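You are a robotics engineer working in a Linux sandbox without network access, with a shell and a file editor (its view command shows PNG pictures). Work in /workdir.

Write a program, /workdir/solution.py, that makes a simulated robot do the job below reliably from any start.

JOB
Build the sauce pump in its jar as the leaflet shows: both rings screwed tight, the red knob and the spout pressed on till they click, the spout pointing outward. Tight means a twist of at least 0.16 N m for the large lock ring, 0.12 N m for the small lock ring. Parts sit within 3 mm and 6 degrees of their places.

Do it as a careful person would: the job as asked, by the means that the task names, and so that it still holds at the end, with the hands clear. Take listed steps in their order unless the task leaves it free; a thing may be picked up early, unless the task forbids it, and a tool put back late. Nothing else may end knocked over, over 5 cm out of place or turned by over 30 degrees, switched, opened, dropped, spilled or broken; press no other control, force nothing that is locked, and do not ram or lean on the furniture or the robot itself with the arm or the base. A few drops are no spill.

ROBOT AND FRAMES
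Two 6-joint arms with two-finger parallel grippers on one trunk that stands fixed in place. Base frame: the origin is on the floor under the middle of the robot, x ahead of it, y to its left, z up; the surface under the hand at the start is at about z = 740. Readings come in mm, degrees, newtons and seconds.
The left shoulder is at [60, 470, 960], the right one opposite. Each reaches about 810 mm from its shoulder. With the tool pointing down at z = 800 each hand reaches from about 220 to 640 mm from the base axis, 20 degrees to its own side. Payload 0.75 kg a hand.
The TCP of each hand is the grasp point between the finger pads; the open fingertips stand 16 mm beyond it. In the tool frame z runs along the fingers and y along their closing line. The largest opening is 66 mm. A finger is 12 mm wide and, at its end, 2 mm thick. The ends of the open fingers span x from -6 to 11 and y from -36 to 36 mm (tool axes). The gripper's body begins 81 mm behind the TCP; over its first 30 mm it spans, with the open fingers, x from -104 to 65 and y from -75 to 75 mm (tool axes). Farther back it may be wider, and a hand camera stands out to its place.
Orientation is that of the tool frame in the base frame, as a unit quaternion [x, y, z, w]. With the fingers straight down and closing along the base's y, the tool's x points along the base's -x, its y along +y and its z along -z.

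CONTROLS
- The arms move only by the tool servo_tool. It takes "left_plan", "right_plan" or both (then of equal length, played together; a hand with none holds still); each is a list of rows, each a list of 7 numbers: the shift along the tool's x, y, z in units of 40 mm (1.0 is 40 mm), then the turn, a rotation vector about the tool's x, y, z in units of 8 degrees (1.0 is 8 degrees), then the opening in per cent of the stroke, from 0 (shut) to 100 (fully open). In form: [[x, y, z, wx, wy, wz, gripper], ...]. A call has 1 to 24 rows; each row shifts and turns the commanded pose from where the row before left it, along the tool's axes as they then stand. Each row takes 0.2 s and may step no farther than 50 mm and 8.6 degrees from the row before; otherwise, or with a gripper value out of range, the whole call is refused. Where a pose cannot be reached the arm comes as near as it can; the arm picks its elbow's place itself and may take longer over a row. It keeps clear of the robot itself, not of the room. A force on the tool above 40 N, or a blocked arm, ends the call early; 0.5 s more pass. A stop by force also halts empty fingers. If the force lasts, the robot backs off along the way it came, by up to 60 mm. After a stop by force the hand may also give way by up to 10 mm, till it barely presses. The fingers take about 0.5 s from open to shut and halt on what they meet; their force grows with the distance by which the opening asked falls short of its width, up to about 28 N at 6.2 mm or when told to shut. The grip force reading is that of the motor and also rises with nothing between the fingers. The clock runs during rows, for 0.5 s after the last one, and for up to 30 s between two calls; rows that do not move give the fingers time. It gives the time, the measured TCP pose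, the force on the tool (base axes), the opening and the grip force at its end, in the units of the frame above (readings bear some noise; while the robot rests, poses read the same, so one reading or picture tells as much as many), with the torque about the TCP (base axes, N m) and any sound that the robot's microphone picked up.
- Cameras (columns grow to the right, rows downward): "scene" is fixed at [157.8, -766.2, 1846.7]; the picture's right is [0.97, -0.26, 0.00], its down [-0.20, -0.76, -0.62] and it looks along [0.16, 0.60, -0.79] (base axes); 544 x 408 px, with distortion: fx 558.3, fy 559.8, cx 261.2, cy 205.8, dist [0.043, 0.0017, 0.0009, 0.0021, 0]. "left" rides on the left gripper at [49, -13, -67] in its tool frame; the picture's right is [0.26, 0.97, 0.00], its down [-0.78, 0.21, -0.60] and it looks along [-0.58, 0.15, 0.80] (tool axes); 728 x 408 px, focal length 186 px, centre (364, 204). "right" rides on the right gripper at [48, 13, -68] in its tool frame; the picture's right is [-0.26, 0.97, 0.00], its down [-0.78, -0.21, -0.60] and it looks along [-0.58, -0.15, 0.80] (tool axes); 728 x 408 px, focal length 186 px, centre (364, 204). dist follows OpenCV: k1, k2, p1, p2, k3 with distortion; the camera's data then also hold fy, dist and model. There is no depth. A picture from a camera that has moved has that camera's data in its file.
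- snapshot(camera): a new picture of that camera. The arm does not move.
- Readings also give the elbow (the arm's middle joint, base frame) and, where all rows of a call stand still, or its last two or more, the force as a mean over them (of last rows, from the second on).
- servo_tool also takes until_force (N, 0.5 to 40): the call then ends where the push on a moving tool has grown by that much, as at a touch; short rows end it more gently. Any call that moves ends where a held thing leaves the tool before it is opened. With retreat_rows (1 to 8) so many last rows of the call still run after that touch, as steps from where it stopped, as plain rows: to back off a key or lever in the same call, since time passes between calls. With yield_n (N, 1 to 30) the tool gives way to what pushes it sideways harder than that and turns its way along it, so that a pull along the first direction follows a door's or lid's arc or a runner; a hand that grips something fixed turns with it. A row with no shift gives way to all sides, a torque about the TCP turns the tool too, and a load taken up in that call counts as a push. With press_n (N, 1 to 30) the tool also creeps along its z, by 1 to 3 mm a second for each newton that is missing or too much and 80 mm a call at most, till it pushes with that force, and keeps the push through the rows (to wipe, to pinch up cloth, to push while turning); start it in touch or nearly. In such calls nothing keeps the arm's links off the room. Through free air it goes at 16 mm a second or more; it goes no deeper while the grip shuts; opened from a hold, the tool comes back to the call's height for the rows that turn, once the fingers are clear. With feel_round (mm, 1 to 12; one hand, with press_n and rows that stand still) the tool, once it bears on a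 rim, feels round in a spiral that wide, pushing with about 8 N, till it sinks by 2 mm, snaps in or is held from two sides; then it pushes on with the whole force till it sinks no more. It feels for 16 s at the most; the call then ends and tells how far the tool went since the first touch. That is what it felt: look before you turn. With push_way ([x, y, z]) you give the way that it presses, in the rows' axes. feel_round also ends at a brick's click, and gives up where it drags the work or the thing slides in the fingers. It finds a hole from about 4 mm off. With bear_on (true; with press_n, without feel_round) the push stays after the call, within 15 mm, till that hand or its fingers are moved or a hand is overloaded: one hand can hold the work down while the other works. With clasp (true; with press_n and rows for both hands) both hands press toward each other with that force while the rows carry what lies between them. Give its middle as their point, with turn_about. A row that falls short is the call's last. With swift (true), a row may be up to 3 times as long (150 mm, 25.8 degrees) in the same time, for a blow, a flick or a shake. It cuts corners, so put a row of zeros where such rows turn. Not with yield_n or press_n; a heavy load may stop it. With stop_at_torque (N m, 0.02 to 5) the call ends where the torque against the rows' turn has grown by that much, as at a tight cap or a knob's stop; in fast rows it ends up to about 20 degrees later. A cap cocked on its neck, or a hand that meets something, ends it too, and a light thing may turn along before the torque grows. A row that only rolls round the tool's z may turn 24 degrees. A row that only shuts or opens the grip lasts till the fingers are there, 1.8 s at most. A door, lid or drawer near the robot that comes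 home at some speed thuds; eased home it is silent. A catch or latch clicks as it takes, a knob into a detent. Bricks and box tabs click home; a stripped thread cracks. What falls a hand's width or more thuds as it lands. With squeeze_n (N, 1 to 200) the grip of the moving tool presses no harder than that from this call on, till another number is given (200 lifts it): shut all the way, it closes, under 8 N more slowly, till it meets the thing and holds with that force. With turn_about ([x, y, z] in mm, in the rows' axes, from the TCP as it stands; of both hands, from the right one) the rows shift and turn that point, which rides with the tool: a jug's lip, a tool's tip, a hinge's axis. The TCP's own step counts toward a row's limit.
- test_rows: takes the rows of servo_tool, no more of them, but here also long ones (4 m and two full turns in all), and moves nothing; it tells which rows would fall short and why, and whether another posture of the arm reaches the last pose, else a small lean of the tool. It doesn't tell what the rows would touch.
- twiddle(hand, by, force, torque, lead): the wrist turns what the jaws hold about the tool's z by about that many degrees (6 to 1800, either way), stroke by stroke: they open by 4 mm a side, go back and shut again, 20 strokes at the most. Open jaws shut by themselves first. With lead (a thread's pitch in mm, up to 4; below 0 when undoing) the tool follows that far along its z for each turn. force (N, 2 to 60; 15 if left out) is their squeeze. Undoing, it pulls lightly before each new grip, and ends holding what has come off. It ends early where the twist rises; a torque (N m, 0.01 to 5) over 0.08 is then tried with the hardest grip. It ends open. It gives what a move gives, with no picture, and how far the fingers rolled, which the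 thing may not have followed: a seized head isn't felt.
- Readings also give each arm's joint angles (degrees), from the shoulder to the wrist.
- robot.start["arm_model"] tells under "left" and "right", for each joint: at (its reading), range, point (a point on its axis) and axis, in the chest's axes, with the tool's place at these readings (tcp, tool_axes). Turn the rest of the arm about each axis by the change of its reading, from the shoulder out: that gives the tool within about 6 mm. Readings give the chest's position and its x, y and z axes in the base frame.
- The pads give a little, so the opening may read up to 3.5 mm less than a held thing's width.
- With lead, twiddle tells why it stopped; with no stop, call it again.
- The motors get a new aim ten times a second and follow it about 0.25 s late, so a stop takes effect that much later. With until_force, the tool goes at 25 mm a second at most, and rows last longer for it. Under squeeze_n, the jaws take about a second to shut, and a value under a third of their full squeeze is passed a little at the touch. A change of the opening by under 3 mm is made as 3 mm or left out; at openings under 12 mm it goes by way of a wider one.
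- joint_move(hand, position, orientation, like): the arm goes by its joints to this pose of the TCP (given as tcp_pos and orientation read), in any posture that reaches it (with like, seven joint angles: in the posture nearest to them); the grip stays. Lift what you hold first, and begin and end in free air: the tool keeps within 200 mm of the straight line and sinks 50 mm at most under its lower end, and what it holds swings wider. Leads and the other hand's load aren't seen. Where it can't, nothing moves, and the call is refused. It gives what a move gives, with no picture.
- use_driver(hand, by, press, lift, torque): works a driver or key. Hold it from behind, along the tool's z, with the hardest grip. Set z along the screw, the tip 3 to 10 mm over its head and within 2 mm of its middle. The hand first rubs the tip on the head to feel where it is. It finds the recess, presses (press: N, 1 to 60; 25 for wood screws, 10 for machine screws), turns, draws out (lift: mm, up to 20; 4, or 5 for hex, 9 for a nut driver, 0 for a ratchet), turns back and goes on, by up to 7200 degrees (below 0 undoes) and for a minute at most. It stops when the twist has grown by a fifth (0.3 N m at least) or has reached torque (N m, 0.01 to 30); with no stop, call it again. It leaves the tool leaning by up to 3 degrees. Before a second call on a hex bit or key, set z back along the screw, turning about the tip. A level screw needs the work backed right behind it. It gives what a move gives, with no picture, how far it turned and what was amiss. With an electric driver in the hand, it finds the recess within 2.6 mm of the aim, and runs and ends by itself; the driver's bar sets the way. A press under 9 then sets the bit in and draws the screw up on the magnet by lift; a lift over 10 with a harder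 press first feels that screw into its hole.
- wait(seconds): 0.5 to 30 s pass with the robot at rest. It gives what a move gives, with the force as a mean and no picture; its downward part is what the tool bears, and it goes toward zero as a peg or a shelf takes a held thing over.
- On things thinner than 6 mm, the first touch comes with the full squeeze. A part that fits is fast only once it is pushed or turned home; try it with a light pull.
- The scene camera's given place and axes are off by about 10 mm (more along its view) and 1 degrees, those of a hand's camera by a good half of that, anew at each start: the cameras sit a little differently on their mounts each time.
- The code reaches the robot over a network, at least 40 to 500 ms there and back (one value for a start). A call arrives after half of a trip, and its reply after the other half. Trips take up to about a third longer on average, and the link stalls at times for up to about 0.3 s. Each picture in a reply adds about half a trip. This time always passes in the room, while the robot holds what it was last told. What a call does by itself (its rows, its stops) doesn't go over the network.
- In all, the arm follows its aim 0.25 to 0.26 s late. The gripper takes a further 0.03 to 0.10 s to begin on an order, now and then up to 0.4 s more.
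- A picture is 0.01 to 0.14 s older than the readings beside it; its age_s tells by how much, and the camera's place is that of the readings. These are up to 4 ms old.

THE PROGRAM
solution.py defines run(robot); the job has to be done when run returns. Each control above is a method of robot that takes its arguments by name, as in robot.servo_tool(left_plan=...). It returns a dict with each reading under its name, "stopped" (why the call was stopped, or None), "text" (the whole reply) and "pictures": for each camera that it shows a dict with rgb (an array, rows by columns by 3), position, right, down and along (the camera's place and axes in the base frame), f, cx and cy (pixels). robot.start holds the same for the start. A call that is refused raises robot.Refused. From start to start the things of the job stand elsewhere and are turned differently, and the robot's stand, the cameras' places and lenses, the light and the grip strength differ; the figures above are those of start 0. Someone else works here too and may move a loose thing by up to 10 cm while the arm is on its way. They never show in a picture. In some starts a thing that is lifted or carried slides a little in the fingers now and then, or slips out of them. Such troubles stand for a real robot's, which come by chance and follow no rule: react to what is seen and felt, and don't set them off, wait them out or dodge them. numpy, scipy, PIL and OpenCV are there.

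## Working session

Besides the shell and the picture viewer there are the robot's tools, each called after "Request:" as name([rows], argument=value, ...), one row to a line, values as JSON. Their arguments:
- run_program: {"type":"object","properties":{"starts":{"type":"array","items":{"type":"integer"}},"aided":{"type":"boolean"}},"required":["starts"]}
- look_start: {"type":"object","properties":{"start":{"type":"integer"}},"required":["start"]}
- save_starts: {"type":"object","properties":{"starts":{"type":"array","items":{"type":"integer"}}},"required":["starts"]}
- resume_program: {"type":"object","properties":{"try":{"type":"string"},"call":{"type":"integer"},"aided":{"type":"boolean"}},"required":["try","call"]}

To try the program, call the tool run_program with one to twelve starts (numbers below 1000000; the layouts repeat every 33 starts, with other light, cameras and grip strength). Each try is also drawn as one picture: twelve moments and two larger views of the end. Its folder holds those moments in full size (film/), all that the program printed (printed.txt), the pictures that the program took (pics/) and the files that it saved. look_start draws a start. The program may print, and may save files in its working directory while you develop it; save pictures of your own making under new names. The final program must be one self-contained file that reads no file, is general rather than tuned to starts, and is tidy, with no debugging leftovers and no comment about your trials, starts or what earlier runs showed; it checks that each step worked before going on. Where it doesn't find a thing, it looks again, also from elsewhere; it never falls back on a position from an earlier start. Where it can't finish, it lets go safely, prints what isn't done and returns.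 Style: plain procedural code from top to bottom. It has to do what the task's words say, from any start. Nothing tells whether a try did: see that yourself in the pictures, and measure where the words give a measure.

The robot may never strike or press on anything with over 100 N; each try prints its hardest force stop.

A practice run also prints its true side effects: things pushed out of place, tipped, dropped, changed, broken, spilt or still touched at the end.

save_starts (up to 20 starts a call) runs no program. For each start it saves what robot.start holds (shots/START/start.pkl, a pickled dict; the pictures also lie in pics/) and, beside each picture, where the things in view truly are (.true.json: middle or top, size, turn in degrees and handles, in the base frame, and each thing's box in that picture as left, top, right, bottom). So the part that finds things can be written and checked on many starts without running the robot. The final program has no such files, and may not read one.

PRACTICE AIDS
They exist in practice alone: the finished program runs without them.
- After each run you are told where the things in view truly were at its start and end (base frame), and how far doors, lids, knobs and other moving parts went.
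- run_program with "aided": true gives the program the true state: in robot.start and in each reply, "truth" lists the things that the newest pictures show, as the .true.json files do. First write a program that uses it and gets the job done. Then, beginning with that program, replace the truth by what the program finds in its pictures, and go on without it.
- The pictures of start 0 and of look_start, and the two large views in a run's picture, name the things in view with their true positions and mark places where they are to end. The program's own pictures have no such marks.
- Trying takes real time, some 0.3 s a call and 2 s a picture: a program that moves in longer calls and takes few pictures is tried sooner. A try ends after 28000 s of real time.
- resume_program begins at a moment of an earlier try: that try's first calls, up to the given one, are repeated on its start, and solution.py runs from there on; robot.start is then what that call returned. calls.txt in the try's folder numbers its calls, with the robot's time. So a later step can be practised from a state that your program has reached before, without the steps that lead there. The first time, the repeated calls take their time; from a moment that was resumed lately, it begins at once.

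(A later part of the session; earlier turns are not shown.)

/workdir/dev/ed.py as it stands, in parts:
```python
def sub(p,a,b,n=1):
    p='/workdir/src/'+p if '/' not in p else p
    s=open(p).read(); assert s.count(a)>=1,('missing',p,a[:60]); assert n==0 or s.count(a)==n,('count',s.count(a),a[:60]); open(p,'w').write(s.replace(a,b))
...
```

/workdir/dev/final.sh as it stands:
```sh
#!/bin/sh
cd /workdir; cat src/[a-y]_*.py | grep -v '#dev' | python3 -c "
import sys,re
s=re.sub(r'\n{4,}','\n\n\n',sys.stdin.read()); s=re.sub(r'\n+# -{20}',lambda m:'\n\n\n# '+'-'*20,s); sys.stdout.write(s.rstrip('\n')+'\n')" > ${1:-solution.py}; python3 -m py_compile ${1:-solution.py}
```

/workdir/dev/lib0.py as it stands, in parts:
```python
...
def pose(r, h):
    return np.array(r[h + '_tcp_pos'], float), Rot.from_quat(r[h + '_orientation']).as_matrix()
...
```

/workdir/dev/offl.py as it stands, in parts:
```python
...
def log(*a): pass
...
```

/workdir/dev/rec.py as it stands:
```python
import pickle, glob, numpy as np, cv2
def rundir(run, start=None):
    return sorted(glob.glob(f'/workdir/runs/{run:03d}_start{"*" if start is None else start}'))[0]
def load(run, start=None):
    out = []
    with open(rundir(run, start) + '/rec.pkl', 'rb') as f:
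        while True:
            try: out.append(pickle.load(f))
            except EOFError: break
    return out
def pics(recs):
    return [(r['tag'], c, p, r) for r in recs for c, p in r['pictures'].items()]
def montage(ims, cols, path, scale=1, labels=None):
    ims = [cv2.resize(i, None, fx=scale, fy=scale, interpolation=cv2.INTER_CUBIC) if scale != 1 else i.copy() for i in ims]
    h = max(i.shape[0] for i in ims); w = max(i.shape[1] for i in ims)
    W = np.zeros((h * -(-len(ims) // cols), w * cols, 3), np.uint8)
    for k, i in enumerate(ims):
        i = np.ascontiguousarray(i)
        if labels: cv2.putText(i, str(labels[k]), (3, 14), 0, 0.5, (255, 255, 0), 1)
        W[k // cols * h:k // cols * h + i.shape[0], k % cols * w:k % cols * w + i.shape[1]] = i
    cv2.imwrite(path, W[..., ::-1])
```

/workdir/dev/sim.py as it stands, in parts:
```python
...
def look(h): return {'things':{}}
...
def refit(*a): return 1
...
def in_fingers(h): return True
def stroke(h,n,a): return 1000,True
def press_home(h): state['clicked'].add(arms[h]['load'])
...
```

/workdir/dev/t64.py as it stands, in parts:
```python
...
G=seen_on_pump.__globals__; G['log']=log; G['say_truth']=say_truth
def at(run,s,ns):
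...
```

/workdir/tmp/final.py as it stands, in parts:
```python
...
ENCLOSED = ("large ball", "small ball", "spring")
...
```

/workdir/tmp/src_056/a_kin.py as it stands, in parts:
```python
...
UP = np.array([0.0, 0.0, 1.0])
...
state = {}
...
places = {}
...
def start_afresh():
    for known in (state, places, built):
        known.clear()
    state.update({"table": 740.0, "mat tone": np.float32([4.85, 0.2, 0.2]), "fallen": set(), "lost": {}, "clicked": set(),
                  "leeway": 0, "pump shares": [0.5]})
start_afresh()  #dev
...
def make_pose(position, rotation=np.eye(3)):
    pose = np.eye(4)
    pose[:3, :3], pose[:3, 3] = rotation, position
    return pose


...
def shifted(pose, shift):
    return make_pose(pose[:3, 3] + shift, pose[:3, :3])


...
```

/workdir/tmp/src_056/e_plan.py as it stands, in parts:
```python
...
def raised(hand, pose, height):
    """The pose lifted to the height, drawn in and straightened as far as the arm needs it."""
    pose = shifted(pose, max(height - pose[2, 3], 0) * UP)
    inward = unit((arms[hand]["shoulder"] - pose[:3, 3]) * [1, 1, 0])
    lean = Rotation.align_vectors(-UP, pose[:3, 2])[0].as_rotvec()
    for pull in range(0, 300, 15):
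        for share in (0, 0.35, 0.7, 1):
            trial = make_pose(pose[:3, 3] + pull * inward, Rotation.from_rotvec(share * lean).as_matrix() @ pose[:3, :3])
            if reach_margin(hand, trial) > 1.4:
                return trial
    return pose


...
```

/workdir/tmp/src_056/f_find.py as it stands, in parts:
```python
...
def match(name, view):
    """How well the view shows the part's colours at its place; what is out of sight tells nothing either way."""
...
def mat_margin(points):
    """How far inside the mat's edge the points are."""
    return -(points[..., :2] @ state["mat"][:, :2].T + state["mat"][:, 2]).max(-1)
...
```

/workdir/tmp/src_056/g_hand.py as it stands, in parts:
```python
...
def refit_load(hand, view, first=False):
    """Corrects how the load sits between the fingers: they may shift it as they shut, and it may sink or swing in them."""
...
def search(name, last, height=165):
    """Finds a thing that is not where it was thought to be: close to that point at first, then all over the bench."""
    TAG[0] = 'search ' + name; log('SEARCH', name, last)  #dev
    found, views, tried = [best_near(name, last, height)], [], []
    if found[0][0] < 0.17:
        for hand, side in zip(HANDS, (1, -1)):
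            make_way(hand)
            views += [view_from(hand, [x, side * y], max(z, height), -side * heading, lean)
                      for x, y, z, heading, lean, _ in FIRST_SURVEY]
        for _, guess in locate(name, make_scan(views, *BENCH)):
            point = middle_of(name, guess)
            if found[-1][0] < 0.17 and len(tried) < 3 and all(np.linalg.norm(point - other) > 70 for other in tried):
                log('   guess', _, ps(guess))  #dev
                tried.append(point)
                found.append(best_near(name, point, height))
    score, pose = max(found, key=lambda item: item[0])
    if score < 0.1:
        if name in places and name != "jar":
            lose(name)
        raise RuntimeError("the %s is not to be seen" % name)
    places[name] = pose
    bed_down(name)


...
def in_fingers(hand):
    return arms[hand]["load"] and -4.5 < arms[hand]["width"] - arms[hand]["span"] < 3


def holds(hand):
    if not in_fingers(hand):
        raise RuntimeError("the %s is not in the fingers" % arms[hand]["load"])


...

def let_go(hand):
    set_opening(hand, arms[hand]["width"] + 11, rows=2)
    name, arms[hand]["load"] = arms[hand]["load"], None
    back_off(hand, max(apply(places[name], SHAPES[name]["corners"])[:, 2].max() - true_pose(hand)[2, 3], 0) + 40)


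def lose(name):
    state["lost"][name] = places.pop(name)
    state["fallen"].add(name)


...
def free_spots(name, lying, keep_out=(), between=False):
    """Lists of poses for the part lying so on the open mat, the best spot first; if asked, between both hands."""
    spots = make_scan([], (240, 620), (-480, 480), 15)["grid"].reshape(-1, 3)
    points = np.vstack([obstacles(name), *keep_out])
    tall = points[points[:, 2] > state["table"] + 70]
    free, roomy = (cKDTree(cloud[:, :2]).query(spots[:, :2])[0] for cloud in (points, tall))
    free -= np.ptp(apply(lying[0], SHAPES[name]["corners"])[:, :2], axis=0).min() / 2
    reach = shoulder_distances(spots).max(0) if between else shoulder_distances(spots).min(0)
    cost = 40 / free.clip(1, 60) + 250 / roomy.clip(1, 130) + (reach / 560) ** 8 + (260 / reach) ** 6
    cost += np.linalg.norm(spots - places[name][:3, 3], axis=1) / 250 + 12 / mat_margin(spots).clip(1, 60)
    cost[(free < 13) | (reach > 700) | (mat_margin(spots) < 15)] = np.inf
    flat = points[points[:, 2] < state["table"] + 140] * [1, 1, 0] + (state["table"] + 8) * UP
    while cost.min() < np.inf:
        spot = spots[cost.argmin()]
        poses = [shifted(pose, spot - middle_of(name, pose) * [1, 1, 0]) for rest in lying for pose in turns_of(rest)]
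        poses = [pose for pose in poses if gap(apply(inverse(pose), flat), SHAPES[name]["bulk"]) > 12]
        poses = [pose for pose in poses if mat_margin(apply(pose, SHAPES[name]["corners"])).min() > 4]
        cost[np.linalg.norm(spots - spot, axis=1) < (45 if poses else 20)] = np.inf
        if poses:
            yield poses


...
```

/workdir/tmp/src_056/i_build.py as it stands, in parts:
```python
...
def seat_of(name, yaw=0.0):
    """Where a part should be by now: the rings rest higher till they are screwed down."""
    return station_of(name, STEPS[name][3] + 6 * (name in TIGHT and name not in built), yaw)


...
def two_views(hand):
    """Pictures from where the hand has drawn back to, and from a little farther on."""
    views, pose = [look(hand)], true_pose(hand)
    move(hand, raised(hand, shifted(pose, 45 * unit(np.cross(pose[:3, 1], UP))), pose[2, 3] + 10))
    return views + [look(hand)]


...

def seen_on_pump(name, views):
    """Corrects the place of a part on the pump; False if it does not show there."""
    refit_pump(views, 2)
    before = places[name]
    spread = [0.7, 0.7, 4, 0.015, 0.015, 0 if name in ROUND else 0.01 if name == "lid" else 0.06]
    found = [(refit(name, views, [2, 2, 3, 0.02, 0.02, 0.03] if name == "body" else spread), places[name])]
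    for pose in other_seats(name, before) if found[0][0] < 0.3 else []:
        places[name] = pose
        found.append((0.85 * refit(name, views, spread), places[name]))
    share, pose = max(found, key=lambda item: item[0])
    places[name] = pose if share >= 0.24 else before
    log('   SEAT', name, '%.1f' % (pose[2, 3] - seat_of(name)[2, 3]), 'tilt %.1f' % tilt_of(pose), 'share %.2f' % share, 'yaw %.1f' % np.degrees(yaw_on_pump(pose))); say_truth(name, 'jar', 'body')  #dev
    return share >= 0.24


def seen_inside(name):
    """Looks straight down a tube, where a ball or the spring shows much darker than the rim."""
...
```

View /workdir/tmp/o.png

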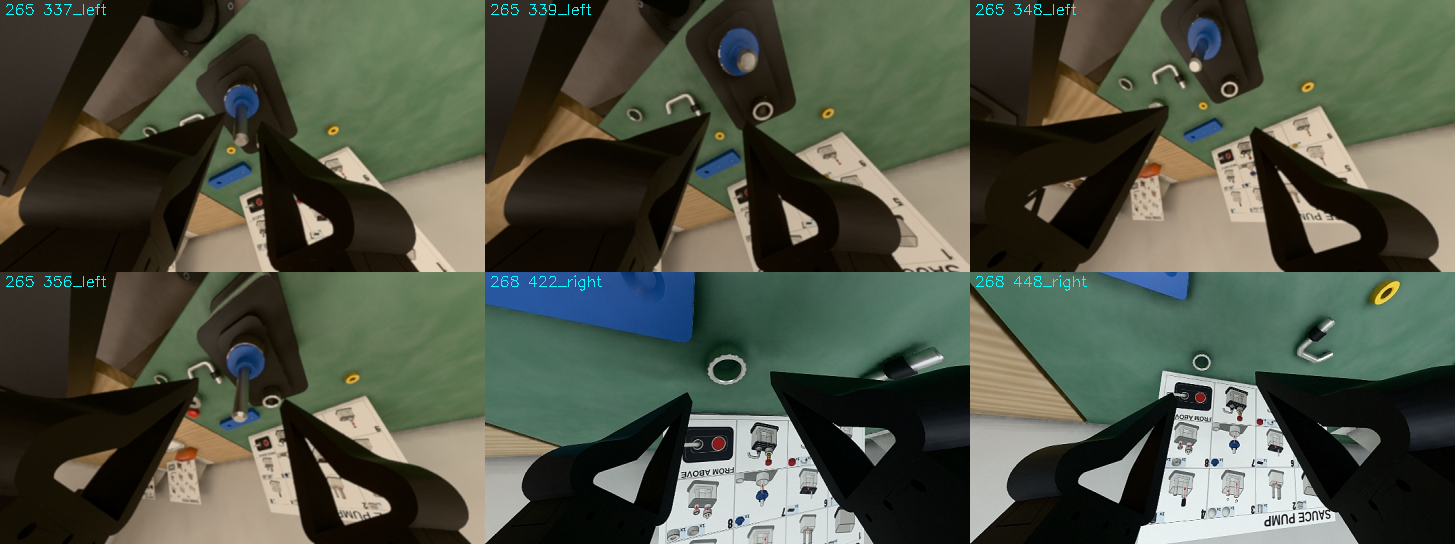

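```bash
cd /workdir; python3 - <<'E'
import glob,re,collections,numpy as np
d=collections.defaultdict(list)
for f in sorted(glob.glob('runs/05[1-6]*/log.txt')):
    for line in open(f):
        m=re.search(r'SEAT (.*?) (-?[\d.]+) tilt ([\d.]+) share ([\d.]+)',line)
        if m: d[m.group(1)].append((float(m.group(4)),f[5:17]))
for k,v in d.items(): v.sort(); print(k,len(v),[(a,b[-3:]) for a,b in v[:6]],'median',v[len(v)//2][0])
E
cat dev/ed.py; cat dev/offl.py | head -30; ls tmp/det_*.pkl | wc -l
```

```text
body 35 [(0.36, '153'), (0.39, '203'), (0.4, '203'), (0.41, '246'), (0.43, '261'), (0.44, '182')] median 0.49
rod 32 [(0.32, '182'), (0.34, '182'), (0.36, '246'), (0.37, '240'), (0.39, '203'), (0.4, '258')] median 0.51
lid 29 [(0.29, '240'), (0.3, '259'), (0.31, '258'), (0.35, '245'), (0.37, '203'), (0.38, '247')] median 0.44
bush 29 [(0.3, '182'), (0.31, '140'), (0.33, '168'), (0.33, '246'), (0.34, '261'), (0.36, '247')] median 0.41
large ring 57 [(0.28, '168'), (0.31, '249'), (0.33, '247'), (0.34, '240'), (0.35, '259'), (0.36, '238')] median 0.44
small ring 55 [(0.36, '238'), (0.37, '156'), (0.38, '176'), (0.4, '140'), (0.41, '200'), (0.41, '247')] median 0.51
first collar 27 [(0.35, '168'), (0.36, '176'), (0.36, '260'), (0.38, '200'), (0.38, '258'), (0.39, '184')] median 0.45
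second collar 27 [(0.25, '176'), (0.26, '240'), (0.3, '156'), (0.31, '168'), (0.32, '153'), (0.33, '256')] median 0.41
spout 78 [(0.28, '184'), (0.3, '261'), (0.33, '168'), (0.36, '176'), (0.36, '261'), (0.37, '176')] median 0.49
def sub(p,a,b,n=1):
    p='/workdir/src/'+p if '/' not in p else p
    s=open(p).read(); assert s.count(a)>=1,('missing',p,a[:60]); assert n==0 or s.count(a)==n,('count',s.count(a),a[:60]); open(p,'w').write(s.replace(a,b))
def fn(p,name,text):
    """replace a top-level function"""
    import re
    p='/workdir/src/'+p; s=open(p).read(); m=re.search(r'^(@cache\n)?def %s\(.*?(?=\n\n\n|\Z)'%name,s,re.S|re.M); assert m,name
    rest=s[m.end():]
    open(p,'w').write(s[:m.start()]+text.strip('\n')+(rest if rest.strip() else '\n') if text.strip() else s[:m.start()]+rest.lstrip('\n'))
import sys, time, os; sys.path.insert(0,'/workdir/dev')
from rec import *
import glob
for _f in sorted(glob.glob('/workdir/src/[a-y]_*.py')): exec(compile(open(_f).read(),_f,'exec'),globals())
np.set_printoptions(precision=2, suppress=True, linewidth=200)
def old_views(R, usecam=False):
    out=[]; last=None
    for h in HANDS:
        arms[h].update(shoulder=np.array([60.,470 if h=='left' else -470,960]),offsets=np.zeros(6),base=np.zeros(3))
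        arms[h]['given mount']=arms[h]['mount']=inverse(read_pose(R[0],h))@camera_pose(R[0]['pictures'][h])
        ms=[inverse(read_pose(R[i-1],h))@camera_pose(r['pictures'][h]) for i,r in enumerate(R) if i and h in r['pictures'] and 'clock' in R[i-1]]
        arms[h]['given mount']=arms[h]['mount']=make_pose(np.median([m[:3,3] for m in ms],0),Rotation.from_matrix([m[:3,:3] for m in ms]).mean().as_matrix())
    for r in R:
        if 'clock' in r: last=r
        for h,p in r['pictures'].items():
            if h=='scene': continue
            T=camera_pose(p)@inverse(arms[h]['given mount'])
            if not usecam: T[:3,3]=last[h+'_tcp_pos']
            out.append(place_view(dict(hand=h,rgb=p['rgb'],f=p['f'],centre=np.array([p['cx']-.5,p['cy']-.5]),joints=joints_for(h,T),tag=r['tag'],things={},truth=r.get('truth'),width=last[h+'_grip_width'])))
    return out
def check_marks(V,truth):
    E=[]
    for t in truth:
        if t['name'] not in ('portion collar','plunger knob','guide bush'): continue
        c=np.array(t['centre']); c[2]=np.mean(t['foot_top_z']); A=np.zeros((3,3));b=np.zeros(3);n=0
        for v in V:
            im=v['rgb'].astype(float); r,g,bl=im[...,0],im[...,1],im[...,2]
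            m={'portion collar':(r>g*1.02)&(g>bl*1.9)&(g>r*.6)&(r>60),'plunger knob':(r>1.7*g)&(r>50),'guide bush':(bl>g*1.15)&(bl>1.5*r)&(bl>30)}[t['name']]
            u=project(v,c); k,lab,st,ce=cv2.connectedComponentsWithStats(m.astype(np.uint8))
            if k<2 or not(30<u[0]<700 and 20<u[1]<150): continue
33
```

```bash
cd /workdir/dev; cat > _e.py <<'E'
from ed import *
sub('a_kin.py','''"leeway": 0, "pump shares": [0.5]})''','''"leeway": 0, "pump shares": [0.5], "sweeps": []})''')
sub('g_hand.py','''    if found[0][0] < 0.17:
        for hand, side''','''    if found[0][0] < 0.17:
        state["sweeps"].append(name)
        if state["sweeps"].count(name) > 2:
            raise LookupError("the %s is nowhere on the bench" % name)
        for hand, side''')
sub('g_hand.py','''    holds(hand)
    refit_load(hand, look(hand), True)
    return True''','''    holds(hand)
    refit_load(hand, look(hand), True)
    state["sweeps"].clear()
    return True''')
sub('g_hand.py','''/ 250 + 12 / mat_margin(spots).clip(1, 60)
''','''/ 250 + 12 / mat_margin(spots).clip(1, 60)
    # What slips out of the fingers near the bench's front edge may fall to the floor.
    cost += (272 / spots[:, 0]) ** 10
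''')
sub('e_plan.py','''    """The pose lifted to the height, drawn in and straightened as far as the arm needs it."""''',
'''    """The pose lifted to the height, drawn in and straightened as far as the arm needs it; it stays over the bench."""''')
sub('e_plan.py','''        for share in (0, 0.35, 0.7, 1):
            trial = make_pose(pose[:3, 3] + pull * inward, Rotation''','''        point = pose[:3, 3] + pull * inward
        point[0] = max(point[0], min(pose[0, 3], 280))
        for share in (0, 0.35, 0.7, 1):
            trial = make_pose(point, Rotation''')
sub('/workdir/dev/sim.py','def stroke(h,n,a)','def stroke(h,n,a,f)')
E
python3 _e.py; cat t64.py; grep -n "def det" -A8 offl.py; grep -n "SEAT second\|SEAT bush" ../runs/056_start240/log.txt ../runs/056_start261/log.txt; (timeout 100 python3 sim.py 102 2>&1 | tail -5)
```

```text
from offl import *
def log(*a): print(*a)
def say_truth(*a): pass
G=seen_on_pump.__globals__; G['log']=log; G['say_truth']=say_truth
def at(run,s,ns):
    R=load(run,s); rob=_Rob() if False else None
    class Rob: pass
    rob=Rob(); rob.start=R[0]; places.clear(); built.clear(); start_arms(rob)
    import glob
    cks=sorted(glob.glob(rundir(run,s)+'/ck_*.pkl'),key=lambda p:int(p.split('_')[-1][:-4])); st=pickle.load(open(cks[0],'rb'))[0]; state.update(st)
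    V=[]
    for n in ns:
        r=R[n]; q=next(x for x in R[n::-1] if 'clock' in x)
        for h in HANDS: arms[h].update(r['arms'][h])
        places.clear(); places.update(r['places']); built[:]=r['built']; take_readings(q)
        h=next(iter(r['pictures'])); V.append(view_of(h,r['pictures'][h]))
    return V
if __name__=='__main__':
    for run,s,ns,name in ((44,116,(317,319),'large ring'),(47,124,(499,501),'large ring'),(47,127,(283,285),'lid'),(47,122,(357,359),'large ring')):
        V=at(run,s,ns); print(run,s,seen_on_pump(name,V), sits(name,9))
75:def det(s):
76-    V,T=sv(s); p,_,state['clutter'],state['mat'],state['mat tone']=pickle.load(open(f'/workdir/tmp/det_{s}.pkl','rb')); places.update(p); return V,T
77-
78-def pixel_rays(view, pixels):
79-    flat = (np.asarray(pixels, float) - view["centre"]) / view["f"]
80-    return unit(np.concatenate([flat, np.ones_like(flat[..., :1])], -1))
../runs/056_start240/log.txt:354: 594.8 #394    SEAT bush 2.4 tilt 0.2 share 0.39 yaw -15.0
../runs/056_start240/log.txt:542: 911.5 #597    SEAT second collar 0.9 tilt 0.1 share 0.26 yaw 45.0
../runs/056_start261/log.txt:312: 653.0 #355    SEAT bush 2.2 tilt 0.3 share 0.34 yaw -0.0
../runs/056_start261/log.txt:508:1036.6 #568    SEAT second collar 0.3 tilt 0.1 share 0.39 yaw -75.0
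102 56s [294.  48.] parks ['spout', 'first collar', 'small ball', 'second collar'] relays [] barred [] body [0] arcs [320, 250] hard [('spout', '21.0')] 
```

```bash
cd /workdir/dev; cat > t87.py <<'E'
from t64 import *
G['log']=lambda *a:None
import re
for run,s in ((56,240),(56,261),(55,258)):
    R=load(run,s)
    for line in open(rundir(run,s)+'/log.txt'):
        m=re.search(r'#(\d+) +SEAT (bush|first collar|second collar)',line)
        if m:
            n=int(m.group(1)); name=m.group(2); ns=[k for k in range(n-3,n+1) if R[k]['pictures']]
            V=at(run,s,ns); places[name]=seat_of(name); seen_on_pump(name,V)
            print(s,name,ns,[round(float(match(name,v)),2) for v in V],end=' ')
            keep=places[name]; places[name]=shifted(keep,10.3*UP); print('one higher',[round(float(match(name,v)),2) for v in V], round(refit(name,V,[.7,.7,1,.015,.015,0]),2))
E
timeout 200 python3 t87.py 2>&1 | tail; export OMP_NUM_THREADS=1 OPENBLAS_NUM_THREADS=1; (python3 sim.py 99 101 103 105 107 109 111 113 115 117 119 121 123 125 127 129 131 > ../tmp/simA.txt 2>&1 &); (python3 sim.py 100 104 106 108 110 112 114 116 118 120 122 124 126 128 130 > ../tmp/simB.txt 2>&1 &)
```

```text
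Traceback (most recent call last):
  File "/workdir/dev/t87.py", line 10, in <module>
    V=at(run,s,ns); places[name]=seat_of(name); seen_on_pump(name,V)
                                                ~~~~~~~~~~~~^^^^^^^^
  File "/workdir/src/i_build.py", line 218, in seen_on_pump
    refit_pump(views, 2)
    ~~~~~~~~~~^^^^^^^^^^
  File "/workdir/src/i_build.py", line 87, in refit_pump
    raise RuntimeError("the jar is not where it was")
RuntimeError: the jar is not where it was
```

```bash
cd /workdir/dev; sed -i 's/V=at(run,s,ns); places/V=at(run,s,ns); state["pump shares"]=[0.2]; places/' t87.py; OMP_NUM_THREADS=1 timeout 300 python3 t87.py 2>&1 | tail; grep -n "#597" ../runs/056_start240/log.txt | cut -c1-150
```

```text
240 bush [392, 394] [0.68, 0.94] one higher [0.69, 0.85] 0.23
240 first collar [567, 569] [0.51, 0.55] one higher [0.34, 0.48] 0.21
240 second collar [595, 597] [0.46, 0.52] one higher [0.34, 0.56] 0.22
261 bush [353, 355] [0.62, 0.98] one higher [0.63, 0.89] 0.24
261 first collar [541, 543] [0.53, 0.41] one higher [0.48, 0.47] 0.28
261 second collar [566, 568] [0.45, 0.45] one higher [0.36, 0.5] 0.26
258 bush [344, 346] [0.74, 0.47] one higher [0.68, 0.49] 0.2
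258 first collar [519, 521] [0.49, 0.46] one higher [0.29, 0.53] 0.17
258 second collar [547, 549] [0.44, 0.47] one higher [0.23, 0.35] 0.18
539: 911.5 #597    pump [316.58  24.74 757.45] yaw -87.3 tilt 0.0 moved [0.62 0.09 1.23] share 0.24 n 450
540: 911.5 #597    pump [316.75  25.11 757.97] yaw -87.4 tilt 0.0 moved [-0.35  0.19  0.52] share 0.30 n 217
541: 911.5 #597    refit second collar [315.52  55.37 916.67] yaw -42.4 tilt 0.1 moved [-0.08  0.32  0.9 ] share 0.26 n 91
542: 911.5 #597    SEAT second collar 0.9 tilt 0.1 share 0.26 yaw 45.0
543: 911.5 #597       truth second collar [318.0, 55.0, 920.0] yaw -10.0 tilt 0
544: 911.5 #597       truth jar [319.0, 26.0, 796.0] yaw 93.0 tilt 0
545: 911.5 #597       truth body [319.0, 25.0, 822.0] yaw -89.0 tilt 0
546: 911.5 #597 CHECKPOINT second collar
547: 911.5 #597 PICK spout right cost 27.1 [ 607.01 -174.55  763.57] yaw -17.3 tilt 165.2 [0. 0. 0.]
```

```bash
cd /workdir/dev; cat > _e.py <<'E'
from ed import *
sub('g_hand.py','count(name) > 2:','count(name) > 3:')
sub('i_build.py','''def seen_on_pump(name, views):
    """Corrects the place of a part on the pump; False if it does not show there."""''','''def seen_on_pump(name, views, least=0.24):
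    """Corrects the place of a part on the pump; False if less than the least share of its edges shows there."""''')
sub('i_build.py','''    return share >= 0.24
''','''    return share >= least
''')
sub('i_build.py','''        let_go(hand)
        state["lost"][name] = places[name] = seat_of(name, yaw)
        if name not in state["clicked"] and not (seen_inside(name) if name in ENCLOSED else seen_on_pump(name, two_views(hand))):
            lose(name)
''','''        # A small part that is still held far down on the rod cannot get elsewhere, so it need not show as clearly.
        least = 0.15 if name in ("bush", "first collar", "second collar") and in_fingers(hand) else 0.24
        let_go(hand)
        state["lost"][name] = places[name] = seat_of(name, yaw)
        if not (seen_inside(name) if name in ENCLOSED else name in state["clicked"] or seen_on_pump(name, two_views(hand), least)):
            lose(name)
''')
E
python3 _e.py; cd ..; dev/final.sh tmp/final.py; python3 dev/lint.py tmp/final.py 130; grep -n "ENCLOSED =" src/*.py; sed -n 75,135p src/h_jar.py; sleep 240; cat tmp/simA.txt tmp/simB.txt | cut -c1-230
```

```text
unused top ['run']
1975 131 if not (seen_inside(name) if name in ENCLOSED else name in s
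2245 lines
src/a_shapes.py:96:ENCLOSED = ("large ball", "small ball", "spring")
        if cost < np.inf:
            return shift, names, hand, grasp
    if station_cost(jar) == np.inf:
        raise RuntimeError("there is no way to bring the jar within reach")
    return None


def slide_jar(hand, grasp, shift):
    """The jar is too heavy to carry: the hand takes part of its weight and draws it along."""
    TAG[0] = 'slide'; log('SLIDE', hand, shift, ps(places["jar"] @ grasp))  #dev
    if not reach_for(hand, "jar", grasp, 30):
        return False
    if set_opening(hand, 0, squeeze_n=200) < 8:
        start, force = true_pose(hand), 9 * UP + 5 * unit(shift)
        for share in np.r_[np.linspace(0, 1, int(np.linalg.norm(shift) / 22) + 2), 1]:
            stopped = move(hand, shifted(start, share * shift), stride=8, force=force)
            miss = start[:3, 3] + share * shift - true_pose(hand)[:3, 3]
            log('   slid %.2f' % share, miss, 'force', force, 'read', arms[hand]["force"], arms[hand]["width"])  #dev
            force = force + 0.15 * miss * [1, 1, 0]
            if stopped or np.linalg.norm(miss) > 50 or not 0.8 < arms[hand]["width"] < 10:
                break
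        move(hand, make_pose([*true_pose(hand)[:2, 3], start[2, 3]], start[:3, :3]), stride=8, force=0 * UP)
        places["jar"] = shifted(places["jar"], (true_pose(hand) - start)[:3, 3] * [1, 1, 0])
    set_opening(hand, 26, rows=2)
    back_off(hand, 50)
    if sighted(hand, "jar") > 14:
        search("jar", middle_of("jar"))
    return True


def fetch_barred_parts():
    """Moves the parts to which the pump, once it stands in the jar, would bar the way."""
    posts = [circle(22 if z < 170 else 12, z, x)[::3] for x in (-33, 33) for z in range(120, 225, 13)]
    pump = apply(places["jar"], np.vstack([skin("jar"), *posts]))
    for name in GRIPS:
        task = {**task_for(name, [places[name]], 4), "around": np.vstack([state["clutter"], pump])}
        if name != "body" and plan(task, places[name])["cost"] == np.inf:
            log('BARRED', name)  #dev
            any(park(name, [pump], between) for between in (True, False))


def place_jar():
    """Clears the way for the jar and slides it to where the hands can work on it."""
    movable, slid = set(GRIPS), False
    for _ in range(16):
        station = choose_station(movable, slid)
        if station is None:
            return fetch_barred_parts()
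        shift, names, hand, grasp = station
        log('STATION', places["jar"][:3, 3] + shift, names, hand)  #dev
        track = [apply(shifted(places["jar"], share * shift), skin("jar")) for share in (0.25, 0.5, 0.75, 1)]
        if not names:
            slid |= slide_jar(hand, grasp, shift)
            continue
        name = uppermost(max(names, key=lambda name: np.ptp(SHAPES[name]["corners"], axis=0).max()))
        if not park(name, track):
            movable.discard(name)
    raise RuntimeError("the jar is not within reach")
99 28s [327.  61.] parks [] relays [] barred [] body [30] arcs [320, 240] hard [('spout', '17.8')] 
101 85s [ 420. -279.] parks ['body', 'spring', 'rod', 'lid'] relays ['body', 'spring', 'rod', 'lid', 'small ring'] barred [] body [15, 45] arcs [320, 140] hard [('body', '40.7'), ('body', '28.9'), ('lid', '18.6'), ('small ring', '
103 37s [318.  12.] parks ['lid', 'first collar', 'spout'] relays ['spout'] barred [] body [45] arcs [320, 270] hard [('spout', '27.5')] 
105 35s [354.  36.] parks ['lid', 'first collar', 'small ball', 'lid', 'spout'] relays ['lid', 'spout'] barred [] body [30] arcs [320, 190] hard [('lid', '17.1'), ('spout', '29.6'), ('spout', '21.0')] 
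107 33s [270.  48.] parks ['bush', 'spout'] relays ['spout'] barred [] body [15] arcs [320, 140] hard [('spout', '22.2')] 
109 30s [330.   0.] parks ['knob', 'large ball', 'lid'] relays ['lid'] barred [] body [30] arcs [320, 260] hard [('lid', '22.0')] 
111 36s [354.  36.] parks ['lid', 'knob', 'small ring', 'second collar', 'spout'] relays ['spout'] barred [] body [0] arcs [320, 180] hard [('spout', '25.5'), ('spout', '20.8')] 
100 37s [354.  96.] parks ['small ring', 'small ball'] relays [] barred [] body [0] arcs [320, 150] hard [] 
104 42s [318. -24.] parks ['knob', 'second collar', 'spout'] relays ['spout'] barred [] body [30] arcs [320, 260] hard [('spout', '27.5')] 
106 36s [342.   0.] parks ['second collar', 'small ball', 'spout'] relays ['spout'] barred [] body [15] arcs [320, 270] hard [('spout', '22.6')] 
108 43s [318.  24.] parks ['lid', 'bush', 'small ring', 'large ball', 'small ball', 'lid'] relays ['lid'] barred [] body [15] arcs [320, 260] hard [('lid', '21.1'), ('spout', '26.8')] 
110 31s [318.  60.] parks ['lid', 'knob', 'lid'] relays ['lid'] barred [] body [15] arcs [320, 140] hard [('body', '19.2'), ('lid', '18.2')] 
112 24s [318. -24.] parks ['knob'] relays [] barred [] body [15] arcs [320, 260] hard [('spout', '18.4')] 
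114 40s [330.  12.] parks ['knob', 'second collar', 'large ball', 'lid', 'spout'] relays ['lid', 'spout'] barred [] body [30] arcs [320, 270] hard [('body', '19.9'), ('lid', '21.5'), ('spout', '23.4')] 
116 24s [306.  96.] parks ['large ball'] relays [] barred [] body [15] arcs [320, 200] hard [('spout', '18.7')] 
```

```bash
cd /workdir; grep "^101" tmp/simA.txt; grep -h "STATION\|RELAY\|PARK" runs/042_start101/log.txt runs/05*_start134/log.txt runs/0*_start167/log.txt runs/0*_start200/log.txt 2>/dev/null | cut -c1-120 | head -30; cd dev;  cat > _e.py <<'E'
from ed import *
sub('i_build.py','''        if not (seen_inside(name) if name in ENCLOSED else name in state["clicked"] or seen_on_pump(name, two_views(hand), least)):
''','''        if name in ENCLOSED:
            there = seen_inside(name)
        else:
            there = name in state["clicked"] or seen_on_pump(name, two_views(hand), least)
        if not there:
''')
E
python3 _e.py; cd ..;  dev/final.sh tmp/final.py; python3 dev/lint.py tmp/final.py 130
```

```text
101 85s [ 420. -279.] parks ['body', 'spring', 'rod', 'lid'] relays ['body', 'spring', 'rod', 'lid', 'small ring'] barred [] body [15, 45] arcs [320, 140] hard [('body', '40.7'), ('body', '28.9'), ('lid', '18.6'), ('small ring', '18.7'), ('second collar', '21.0')] 
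  92.3 #48 RELAY body
 141.5 #59 PARK body [330.   210.   741.22] yaw 90.0 tilt 0.0
 198.5 #87 PARK body [375.   -90.   741.22] yaw 30.0 tilt 0.0
 344.9 #181 RELAY spring
 366.4 #192 PARK spring [345.     0.   741.22] yaw -30.0 tilt 0.0
 427.4 #230 RELAY rod
 446.2 #241 PARK rod [345.     0.   741.22] yaw -30.0 tilt 0.0
 507.9 #278 RELAY lid
 554.9 #289 PARK lid [360.   -30.   741.22] yaw -90.0 tilt 0.0
 906.9 #512 RELAY small ring
  77.9 #48 RELAY body
 183.2 #96 RELAY body
 300.2 #152 PARK body [330. 210. 741.] yaw 90.0 tilt 0.0
 479.3 #270 RELAY spring
 498.0 #282 PARK spring [345.   0. 741.] yaw -30.0 tilt 0.0
 544.8 #317 RELAY rod
 560.6 #328 PARK rod [345.   0. 741.] yaw -30.0 tilt 0.0
 608.5 #361 RELAY lid
 647.6 #372 PARK lid [360. -30. 741.] yaw -90.0 tilt 0.0
 798.5 #480 RELAY large ring
 817.7 #494 PARK large ring [345.   0. 741.] yaw 15.0 tilt 0.0
 971.5 #599 RELAY small ring
 971.5 #599 RELAY small ring
 971.5 #599 RELAY small ring
 971.5 #599 RELAY small ring
 971.5 #599 RELAY small ring
 971.5 #599 RELAY small ring
 971.5 #599 RELAY small ring
 971.5 #599 RELAY small ring
 971.5 #599 RELAY small ring
unused top ['run']
2249 lines
```

```bash
cd /workdir; while pgrep -f "sim.py" >/dev/null; do sleep 5; done; tail -n +8 tmp/simA.txt | cut -c1-210; tail -n +9 tmp/simB.txt | cut -c1-210; grep -c FAIL tmp/simA.txt tmp/simB.txt
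```

```text
113 35s [318.  12.] parks ['lid', 'large ball', 'spout'] relays ['spout'] barred [] body [15] arcs [320, 260] hard [('spout', '23.9')] 
115 30s [318.  12.] parks ['lid', 'body', 'first collar'] relays [] barred [] body [15, 15] arcs [320, 260] hard [] 
117 22s [414. 192.] parks ['lid', 'large ring'] relays ['large ring'] barred [] body [15] arcs [320, 130] hard [('spout', '21.1')] 
119 31s [342.  48.] parks ['spout', 'bush', 'second collar'] relays [] barred [] body [15] arcs [320, 250] hard [] 
121 33s [294. -36.] parks ['large ring', 'spring', 'small ball'] relays [] barred [] body [15] arcs [320, 220] hard [] 
123 56s [330.  12.] parks ['second collar', 'small ball', 'spout', 'lid'] relays ['large ball', 'lid', 'small ring'] barred [] body [15] arcs [320, 270] hard [('lid', '20.6'), ('large ring', '18.1')] 
125 38s [270.   0.] parks ['large ring', 'bush'] relays [] barred [] body [0] arcs [320, 260] hard [('lid', '17.6')] 
127 30s [318.   0.] parks ['spring', 'second collar'] relays [] barred [] body [30] arcs [320, 250] hard [('body', '24.4'), ('lid', '18.2'), ('spout', '23.4')] 
129 37s [306. -24.] parks ['lid', 'body'] relays [] barred [] body [15, 0] arcs [320, 170] hard [] 
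131 24s [318.  12.] parks ['lid'] relays [] barred [] body [15] arcs [320, 260] hard [('spout', '22.7')] 
118 30s [330. -12.] parks ['bush', 'first collar', 'lid'] relays ['lid'] barred [] body [15] arcs [320, 260] hard [('lid', '28.8'), ('second collar', '18.1')] 
120 32s [366.   0.] parks ['lid', 'second collar', 'spout'] relays ['spout'] barred [] body [0] arcs [320, 250] hard [('body', '28.3'), ('spout', '32.8')] 
122 23s [342.  72.] parks ['knob', 'small ball'] relays [] barred [] body [0] arcs [320, 170] hard [('spout', '20.8')] 
124 27s [318.   0.] parks ['second collar', 'large ball', 'small ball'] relays [] barred [] body [15] arcs [320, 270] hard [] 
126 28s [366.  12.] parks ['lid', 'knob', 'first collar', 'lid'] relays ['lid'] barred [] body [0] arcs [320, 260] hard [('lid', '20.9')] 
128 39s [330.  24.] parks ['lid', 'knob', 'bush', 'second collar', 'lid'] relays ['lid'] barred [] body [45] arcs [320, 260] hard [('lid', '23.1')] 
130 35s [366.  12.] parks ['lid', 'knob', 'bush', 'first collar', 'second collar', 'lid'] relays ['lid'] barred [] body [15] arcs [320, 260] hard [('body', '28.0'), ('lid', '21.4')] 
tmp/simA.txt:0
tmp/simB.txt:0
```

```bash
cd /workdir; rm -rf tmp/src_058; cp -r src tmp/src_058; dev/final.sh; python3 dev/lint.py solution.py 130; md5sum solution.py; rm -rf runs/056*/pics
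```

```text
unused top ['run']
2249 lines
dc7aef3b50300e5d23cd971530b6fe9d  solution.py
```

Request:
run_program(starts=[4001,4002,4003,4004,4005,4006], aided=false)

```text
start 4001: the program ran to its end; ended at 1010 s after 608 calls; force stops 0; side effects: none; picture: runs/058_start4001/film.png
truly, at the start (base frame, mm): pump jar middle [436.0, 43.0, 796.0], turned -93.0 degrees; pump body middle [316.0, 378.0, 806.0], turned -50.0 degrees; large valve ball middle [468.0, 232.0, 749.0], turned -56.0 degrees; small valve ball middle [425.0, -306.0, 747.0], turned 173.0 degrees; pump spring middle [561.0, 369.0, 762.0], turned -110.0 degrees; piston rod middle [484.0, 323.0, 798.0], turned 83.0 degrees; pump lid middle [350.0, 225.0, 751.0], turned -93.0 degrees; guide bush middle [313.0, 94.0, 751.0], turned -160.0 degrees; portion collar middle [585.0, 185.0, 745.0], turned -66.0 degrees; portion collar middle [257.0, -165.0, 745.0], turned 164.0 degrees; large lock ring middle [390.0, -137.0, 754.0], turned -27.0 degrees; small lock ring middle [313.0, -80.0, 747.0], turned -176.0 degrees; plunger knob middle [392.0, -245.0, 751.0], turned -111.0 degrees; pump spout middle [586.0, -77.0, 751.0], turned 115.0 degrees; drying block middle [505.0, -170.0, 750.0], turned -90.0 degrees; sauce pump leaflet middle [749.0, 142.0, 873.0], turned -90.0 degrees
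truly, at the end (base frame, mm): pump jar middle [277.0, 48.0, 796.0], turned -93.0 degrees; pump body middle [277.0, 48.0, 822.0], turned -94.0 degrees; piston rod middle [279.0, 77.0, 896.0], turned 49.0 degrees; pump lid middle [277.0, 48.0, 857.0], turned -94.0 degrees; guide bush middle [279.0, 77.0, 892.0], turned -178.0 degrees; portion collar middle [279.0, 77.0, 909.0], turned -102.0 degrees; portion collar middle [279.0, 77.0, 920.0], turned 24.0 degrees; large lock ring middle [279.0, 78.0, 882.0], turned -40.0 degrees; small lock ring middle [274.0, 12.0, 876.0], turned 124.0 degrees; plunger knob middle [279.0, 77.0, 953.0], turned -146.0 degrees; pump spout middle [272.0, -19.0, 905.0], turned -95.0 degrees; wooden grip middle [430.0, 460.0, 780.0], turned 90.0 degrees; three-armed stem middle [512.0, 560.0, 812.0], turned -90.0 degrees; drying block middle [505.0, -170.0, 750.0], turned -90.0 degrees; drip tray middle [490.0, -685.0, 750.0], turned -90.0 degrees
The pump is built.

start 4002: the program ran to its end; ended at 980 s after 711 calls; force stops 0; side effects: none; picture: runs/058_start4002/film.png
truly, at the start (base frame, mm): pump jar middle [595.0, 57.0, 796.0], turned 93.0 degrees; pump body middle [617.0, 433.0, 806.0], turned -36.0 degrees; large valve ball middle [495.0, 100.0, 749.0], turned 29.0 degrees; small valve ball middle [472.0, 48.0, 747.0], turned -122.0 degrees; pump spring middle [311.0, 249.0, 762.0], turned 105.0 degrees; piston rod middle [541.0, 317.0, 798.0], turned 113.0 degrees; pump lid middle [401.0, 185.0, 751.0], turned -92.0 degrees; guide bush middle [307.0, -26.0, 751.0], turned -174.0 degrees; portion collar middle [447.0, -274.0, 745.0], turned 102.0 degrees; portion collar middle [570.0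, 216.0, 745.0], turned 33.0 degrees; large lock ring middle [384.0, -100.0, 754.0], turned 25.0 degrees; small lock ring middle [380.0, 44.0, 747.0], turned 14.0 degrees; plunger knob middle [680.0, -251.0, 751.0], turned -148.0 degrees; pump spout middle [628.0, -151.0, 751.0], turned 74.0 degrees; drying block middle [555.0, -170.0, 750.0], turned -90.0 degrees; wooden grip middle [480.0, 460.0, 780.0], turned 90.0 degrees
truly, at the end (base frame, mm): pump jar middle [322.0, 26.0, 796.0], turned 93.0 degrees; pump body middle [323.0, 26.0, 822.0], turned -87.0 degrees; piston rod middle [322.0, 56.0, 896.0], turned 86.0 degrees; pump lid middle [322.0, 26.0, 857.0], turned -87.0 degrees; portion collar middle [321.0, 56.0, 909.0], turned -163.0 degrees; portion collar middle [322.0, 56.0, 920.0], turned 25.0 degrees; large lock ring middle [321.0, 56.0, 882.0], turned -26.0 degrees; small lock ring middle [324.0, -10.0, 876.0], turned 39.0 degrees; plunger knob middle [322.0, 56.0, 953.0], turned -99.0 degrees; pump spout middle [325.0, -41.0, 905.0], turned -88.0 degrees; end knob middle [390.0, 480.0, 750.0], turned 90.0 degrees; wooden grip middle [480.0, 460.0, 780.0], turned 90.0 degrees; heat guard middle [410.0, 570.0, 747.0], turned 90.0 degrees; three-armed stem middle [562.0, 560.0, 812.0], turned -90.0 degrees; drying block middle [555.0, -170.0, 750.0], turned -90.0 degrees
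The pump is built.

start 4003: the program ran to its end; ended at 1171 s after 632 calls; force stops 0; side effects: none; picture: runs/058_start4003/film.png
truly, at the start (base frame, mm): pump jar middle [462.0, -30.0, 796.0], turned -81.0 degrees; pump body middle [606.0, 221.0, 806.0], turned 4.0 degrees; large valve ball middle [341.0, 37.0, 749.0], turned -103.0 degrees; small valve ball middle [474.0, -150.0, 747.0], turned 42.0 degrees; pump spring middle [541.0, 123.0, 762.0], turned -122.0 degrees; piston rod middle [525.0, 320.0, 798.0], turned 118.0 degrees; pump lid middle [428.0, 170.0, 751.0], turned 71.0 degrees; guide bush middle [608.0, -31.0, 751.0], turned 93.0 degrees; portion collar middle [438.0, -227.0, 745.0], turned 76.0 degrees; portion collar middle [302.0, 230.0, 745.0], turned -9.0 degrees; large lock ring middle [332.0, -193.0, 754.0], turned 173.0 degrees; small lock ring middle [545.0, -359.0, 747.0], turned 40.0 degrees; plunger knob middle [290.0, 69.0, 751.0], turned 176.0 degrees; pump spout middle [633.0, -244.0, 751.0], turned -96.0 degrees; drying block middle [555.0, -220.0, 750.0], turned -90.0 degrees
truly, at the end (base frame, mm): pump jar middle [332.0, 8.0, 796.0], turned -79.0 degrees; pump body middle [332.0, 8.0, 822.0], turned -80.0 degrees; pump lid middle [332.0, 8.0, 857.0], turned -79.0 degrees; guide bush middle [326.0, 37.0, 892.0], turned -169.0 degrees; portion collar middle [326.0, 37.0, 909.0], turned 42.0 degrees; portion collar middle [326.0, 37.0, 920.0], turned -27.0 degrees; large lock ring middle [327.0, 37.0, 882.0], turned 126.0 degrees; small lock ring middle [338.0, -28.0, 876.0], turned 88.0 degrees; plunger knob middle [327.0, 37.0, 953.0], turned 169.0 degrees; pump spout middle [344.0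, -58.0, 905.0], turned -79.0 degrees; wooden grip middle [480.0, 410.0, 780.0], turned 90.0 degrees; three-armed stem middle [562.0, 510.0, 812.0], turned -90.0 degrees; drying block middle [555.0, -220.0, 750.0], turned -90.0 degrees
The pump is built.

start 4004: the program ran to its end; ended at 1061 s after 636 calls; force stops 0; side effects: none; picture: runs/058_start4004/film.png
truly, at the start (base frame, mm): pump jar middle [426.0, -29.0, 796.0], turned 90.0 degrees; pump body middle [576.0, 72.0, 806.0], turned -137.0 degrees; large valve ball middle [580.0, -35.0, 749.0], turned -102.0 degrees; small valve ball middle [627.0, -232.0, 747.0], turned 134.0 degrees; pump spring middle [491.0, 253.0, 762.0], turned 31.0 degrees; piston rod middle [535.0, 306.0, 798.0], turned 83.0 degrees; pump lid middle [400.0, 137.0, 751.0], turned 11.0 degrees; guide bush middle [416.0, 244.0, 751.0], turned -157.0 degrees; portion collar middle [319.0, -146.0, 745.0], turned -135.0 degrees; portion collar middle [296.0, -76.0, 745.0], turned 107.0 degrees; large lock ring middle [366.0, -286.0, 754.0], turned -175.0 degrees; small lock ring middle [651.0, -165.0, 747.0], turned -169.0 degrees; plunger knob middle [306.0, 18.0, 751.0], turned 119.0 degrees; pump spout middle [510.0, -309.0, 758.0], turned -58.0 degrees; drying block middle [524.0, -248.0, 750.0], turned -84.0 degrees; end knob middle [390.0, 430.0, 750.0], turned 90.0 degrees
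truly, at the end (base frame, mm): pump jar middle [318.0, 48.0, 796.0], turned 91.0 degrees; pump body middle [319.0, 47.0, 822.0], turned -89.0 degrees; piston rod middle [319.0, 78.0, 896.0], turned 52.0 degrees; pump lid middle [319.0, 47.0, 857.0], turned -89.0 degrees; guide bush middle [318.0, 77.0, 892.0], turned 175.0 degrees; portion collar middle [319.0, 77.0, 909.0], turned 169.0 degrees; portion collar middle [319.0, 78.0, 920.0], turned 95.0 degrees; large lock ring middle [318.0, 77.0, 882.0], turned 135.0 degrees; small lock ring middle [319.0, 11.0, 876.0], turned -172.0 degrees; plunger knob middle [319.0, 78.0, 953.0], turned -168.0 degrees; pump spout middle [320.0, -20.0, 905.0], turned -88.0 degrees; end knob middle [390.0, 430.0, 750.0], turned 90.0 degrees; wooden grip middle [480.0, 410.0, 780.0], turned 90.0 degrees; heat guard middle [410.0, 520.0, 747.0], turned 90.0 degrees; knurled nut middle [345.0, 650.0, 747.0], turned 90.0 degrees; three-armed stem middle [562.0, 510.0, 812.0], turned -90.0 degrees
The pump is built.

start 4005: the program ran to its end; ended at 1215 s after 724 calls; force stops 0; side effects: none; picture: runs/058_start4005/film.png
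truly, at the start (base frame, mm): pump jar middle [549.0, 8.0, 796.0], turned -167.0 degrees; pump body middle [579.0, 150.0, 806.0], turned 51.0 degrees; large valve ball middle [293.0, -134.0, 749.0], turned -18.0 degrees; small valve ball middle [518.0, -267.0, 747.0], turned -139.0 degrees; pump spring middle [432.0, 301.0, 762.0], turned -121.0 degrees; piston rod middle [422.0, 380.0, 798.0], turned 102.0 degrees; pump lid middle [454.0, 173.0, 751.0], turned -94.0 degrees; guide bush middle [354.0, -117.0, 751.0], turned 159.0 degrees; portion collar middle [314.0, 69.0, 745.0], turned -152.0 degrees; portion collar middle [312.0, 259.0, 745.0], turned 95.0 degrees; large lock ring middle [452.0, -251.0, 754.0], turned 167.0 degrees; small lock ring middle [382.0, 55.0, 747.0], turned 87.0 degrees; plunger knob middle [418.0, -49.0, 751.0], turned -90.0 degrees; pump spout middle [636.0, -227.0, 751.0], turned 86.0 degrees; wooden grip middle [480.0, 460.0, 780.0], turned 90.0 degrees; end knob middle [390.0, 480.0, 750.0], turned 90.0 degrees
truly, at the end (base frame, mm): pump jar middle [352.0, 35.0, 796.0], turned -167.0 degrees; pump body middle [352.0, 35.0, 822.0], turned 11.0 degrees; pump lid middle [352.0, 35.0, 857.0], turned 12.0 degrees; portion collar middle [323.0, 30.0, 920.0], turned 144.0 degrees; portion collar middle [323.0, 30.0, 909.0], turned 29.0 degrees; large lock ring middle [323.0, 30.0, 882.0], turned 156.0 degrees; small lock ring middle [388.0, 42.0, 876.0], turned 35.0 degrees; plunger knob middle [323.0, 30.0, 953.0], turned 41.0 degrees; pump spout middle [418.0, 48.0, 905.0], turned 11.0 degrees; end knob middle [390.0, 480.0, 750.0], turned 90.0 degrees; wooden grip middle [480.0, 460.0, 780.0], turned 90.0 degrees; heat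 guard middle [410.0, 570.0, 747.0], turned 90.0 degrees; three-armed stem middle [562.0, 560.0, 812.0], turned -90.0 degrees; knurled nut middle [345.0, 700.0, 747.0], turned 90.0 degrees; drying block middle [555.0, -170.0, 750.0], turned -90.0 degrees
stopped in row 4 (left hand): the held thing left the tool; the commanded pose is now the measured one
The pump is built.

start 4006: the program ran to its end; ended at 809 s after 572 calls; force stops 0; side effects: none; picture: runs/058_start4006/film.png
truly, at the start (base frame, mm): pump jar middle [472.0, -30.0, 796.0], turned -87.0 degrees; pump body middle [565.0, 306.0, 806.0], turned 8.0 degrees; large valve ball middle [593.0, -26.0, 749.0], turned 133.0 degrees; small valve ball middle [481.0, -212.0, 747.0], turned 72.0 degrees; pump spring middle [469.0, 86.0, 762.0], turned -20.0 degrees; piston rod middle [455.0, 310.0, 798.0], turned 96.0 degrees; pump lid middle [422.0, 198.0, 751.0], turned -16.0 degrees; guide bush middle [414.0, 372.0, 751.0], turned -72.0 degrees; portion collar middle [620.0, 102.0, 745.0], turned -24.0 degrees; portion collar middle [383.0, 96.0, 745.0], turned -50.0 degrees; large lock ring middle [397.0, -165.0, 754.0], turned -13.0 degrees; small lock ring middle [394.0, -315.0, 747.0], turned 53.0 degrees; plunger knob middle [287.0, 24.0, 751.0], turned 157.0 degrees; pump spout middle [544.0, -346.0, 751.0], turned 93.0 degrees; wooden grip middle [480.0, 410.0, 780.0], turned 90.0 degrees; end knob middle [390.0, 430.0, 750.0], turned 90.0 degrees
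truly, at the end (base frame, mm): pump jar middle [316.0, -22.0, 796.0], turned -88.0 degrees; pump body middle [317.0, -22.0, 822.0], turned -88.0 degrees; piston rod middle [316.0, 7.0, 896.0], turned 71.0 degrees; pump lid middle [317.0, -22.0, 857.0], turned -88.0 degrees; guide bush middle [316.0, 7.0, 892.0], turned -117.0 degrees; portion collar middle [316.0, 7.0, 920.0], turned -23.0 degrees; portion collar middle [316.0, 7.0, 909.0], turned 13.0 degrees; large lock ring middle [316.0, 8.0, 882.0], turned -66.0 degrees; small lock ring middle [318.0, -58.0, 876.0], turned 106.0 degrees; plunger knob middle [316.0, 7.0, 953.0], turned -124.0 degrees; pump spout middle [319.0, -89.0, 905.0], turned -89.0 degrees; end knob middle [390.0, 430.0, 750.0], turned 90.0 degrees; wooden grip middle [480.0, 410.0, 780.0], turned 90.0 degrees; heat guard middle [410.0, 520.0, 747.0], turned 90.0 degrees; knurled nut middle [345.0, 650.0, 747.0], turned 90.0 degrees; three-armed stem middle [562.0, 510.0, 812.0], turned -90.0 degrees
The pump is built.
```

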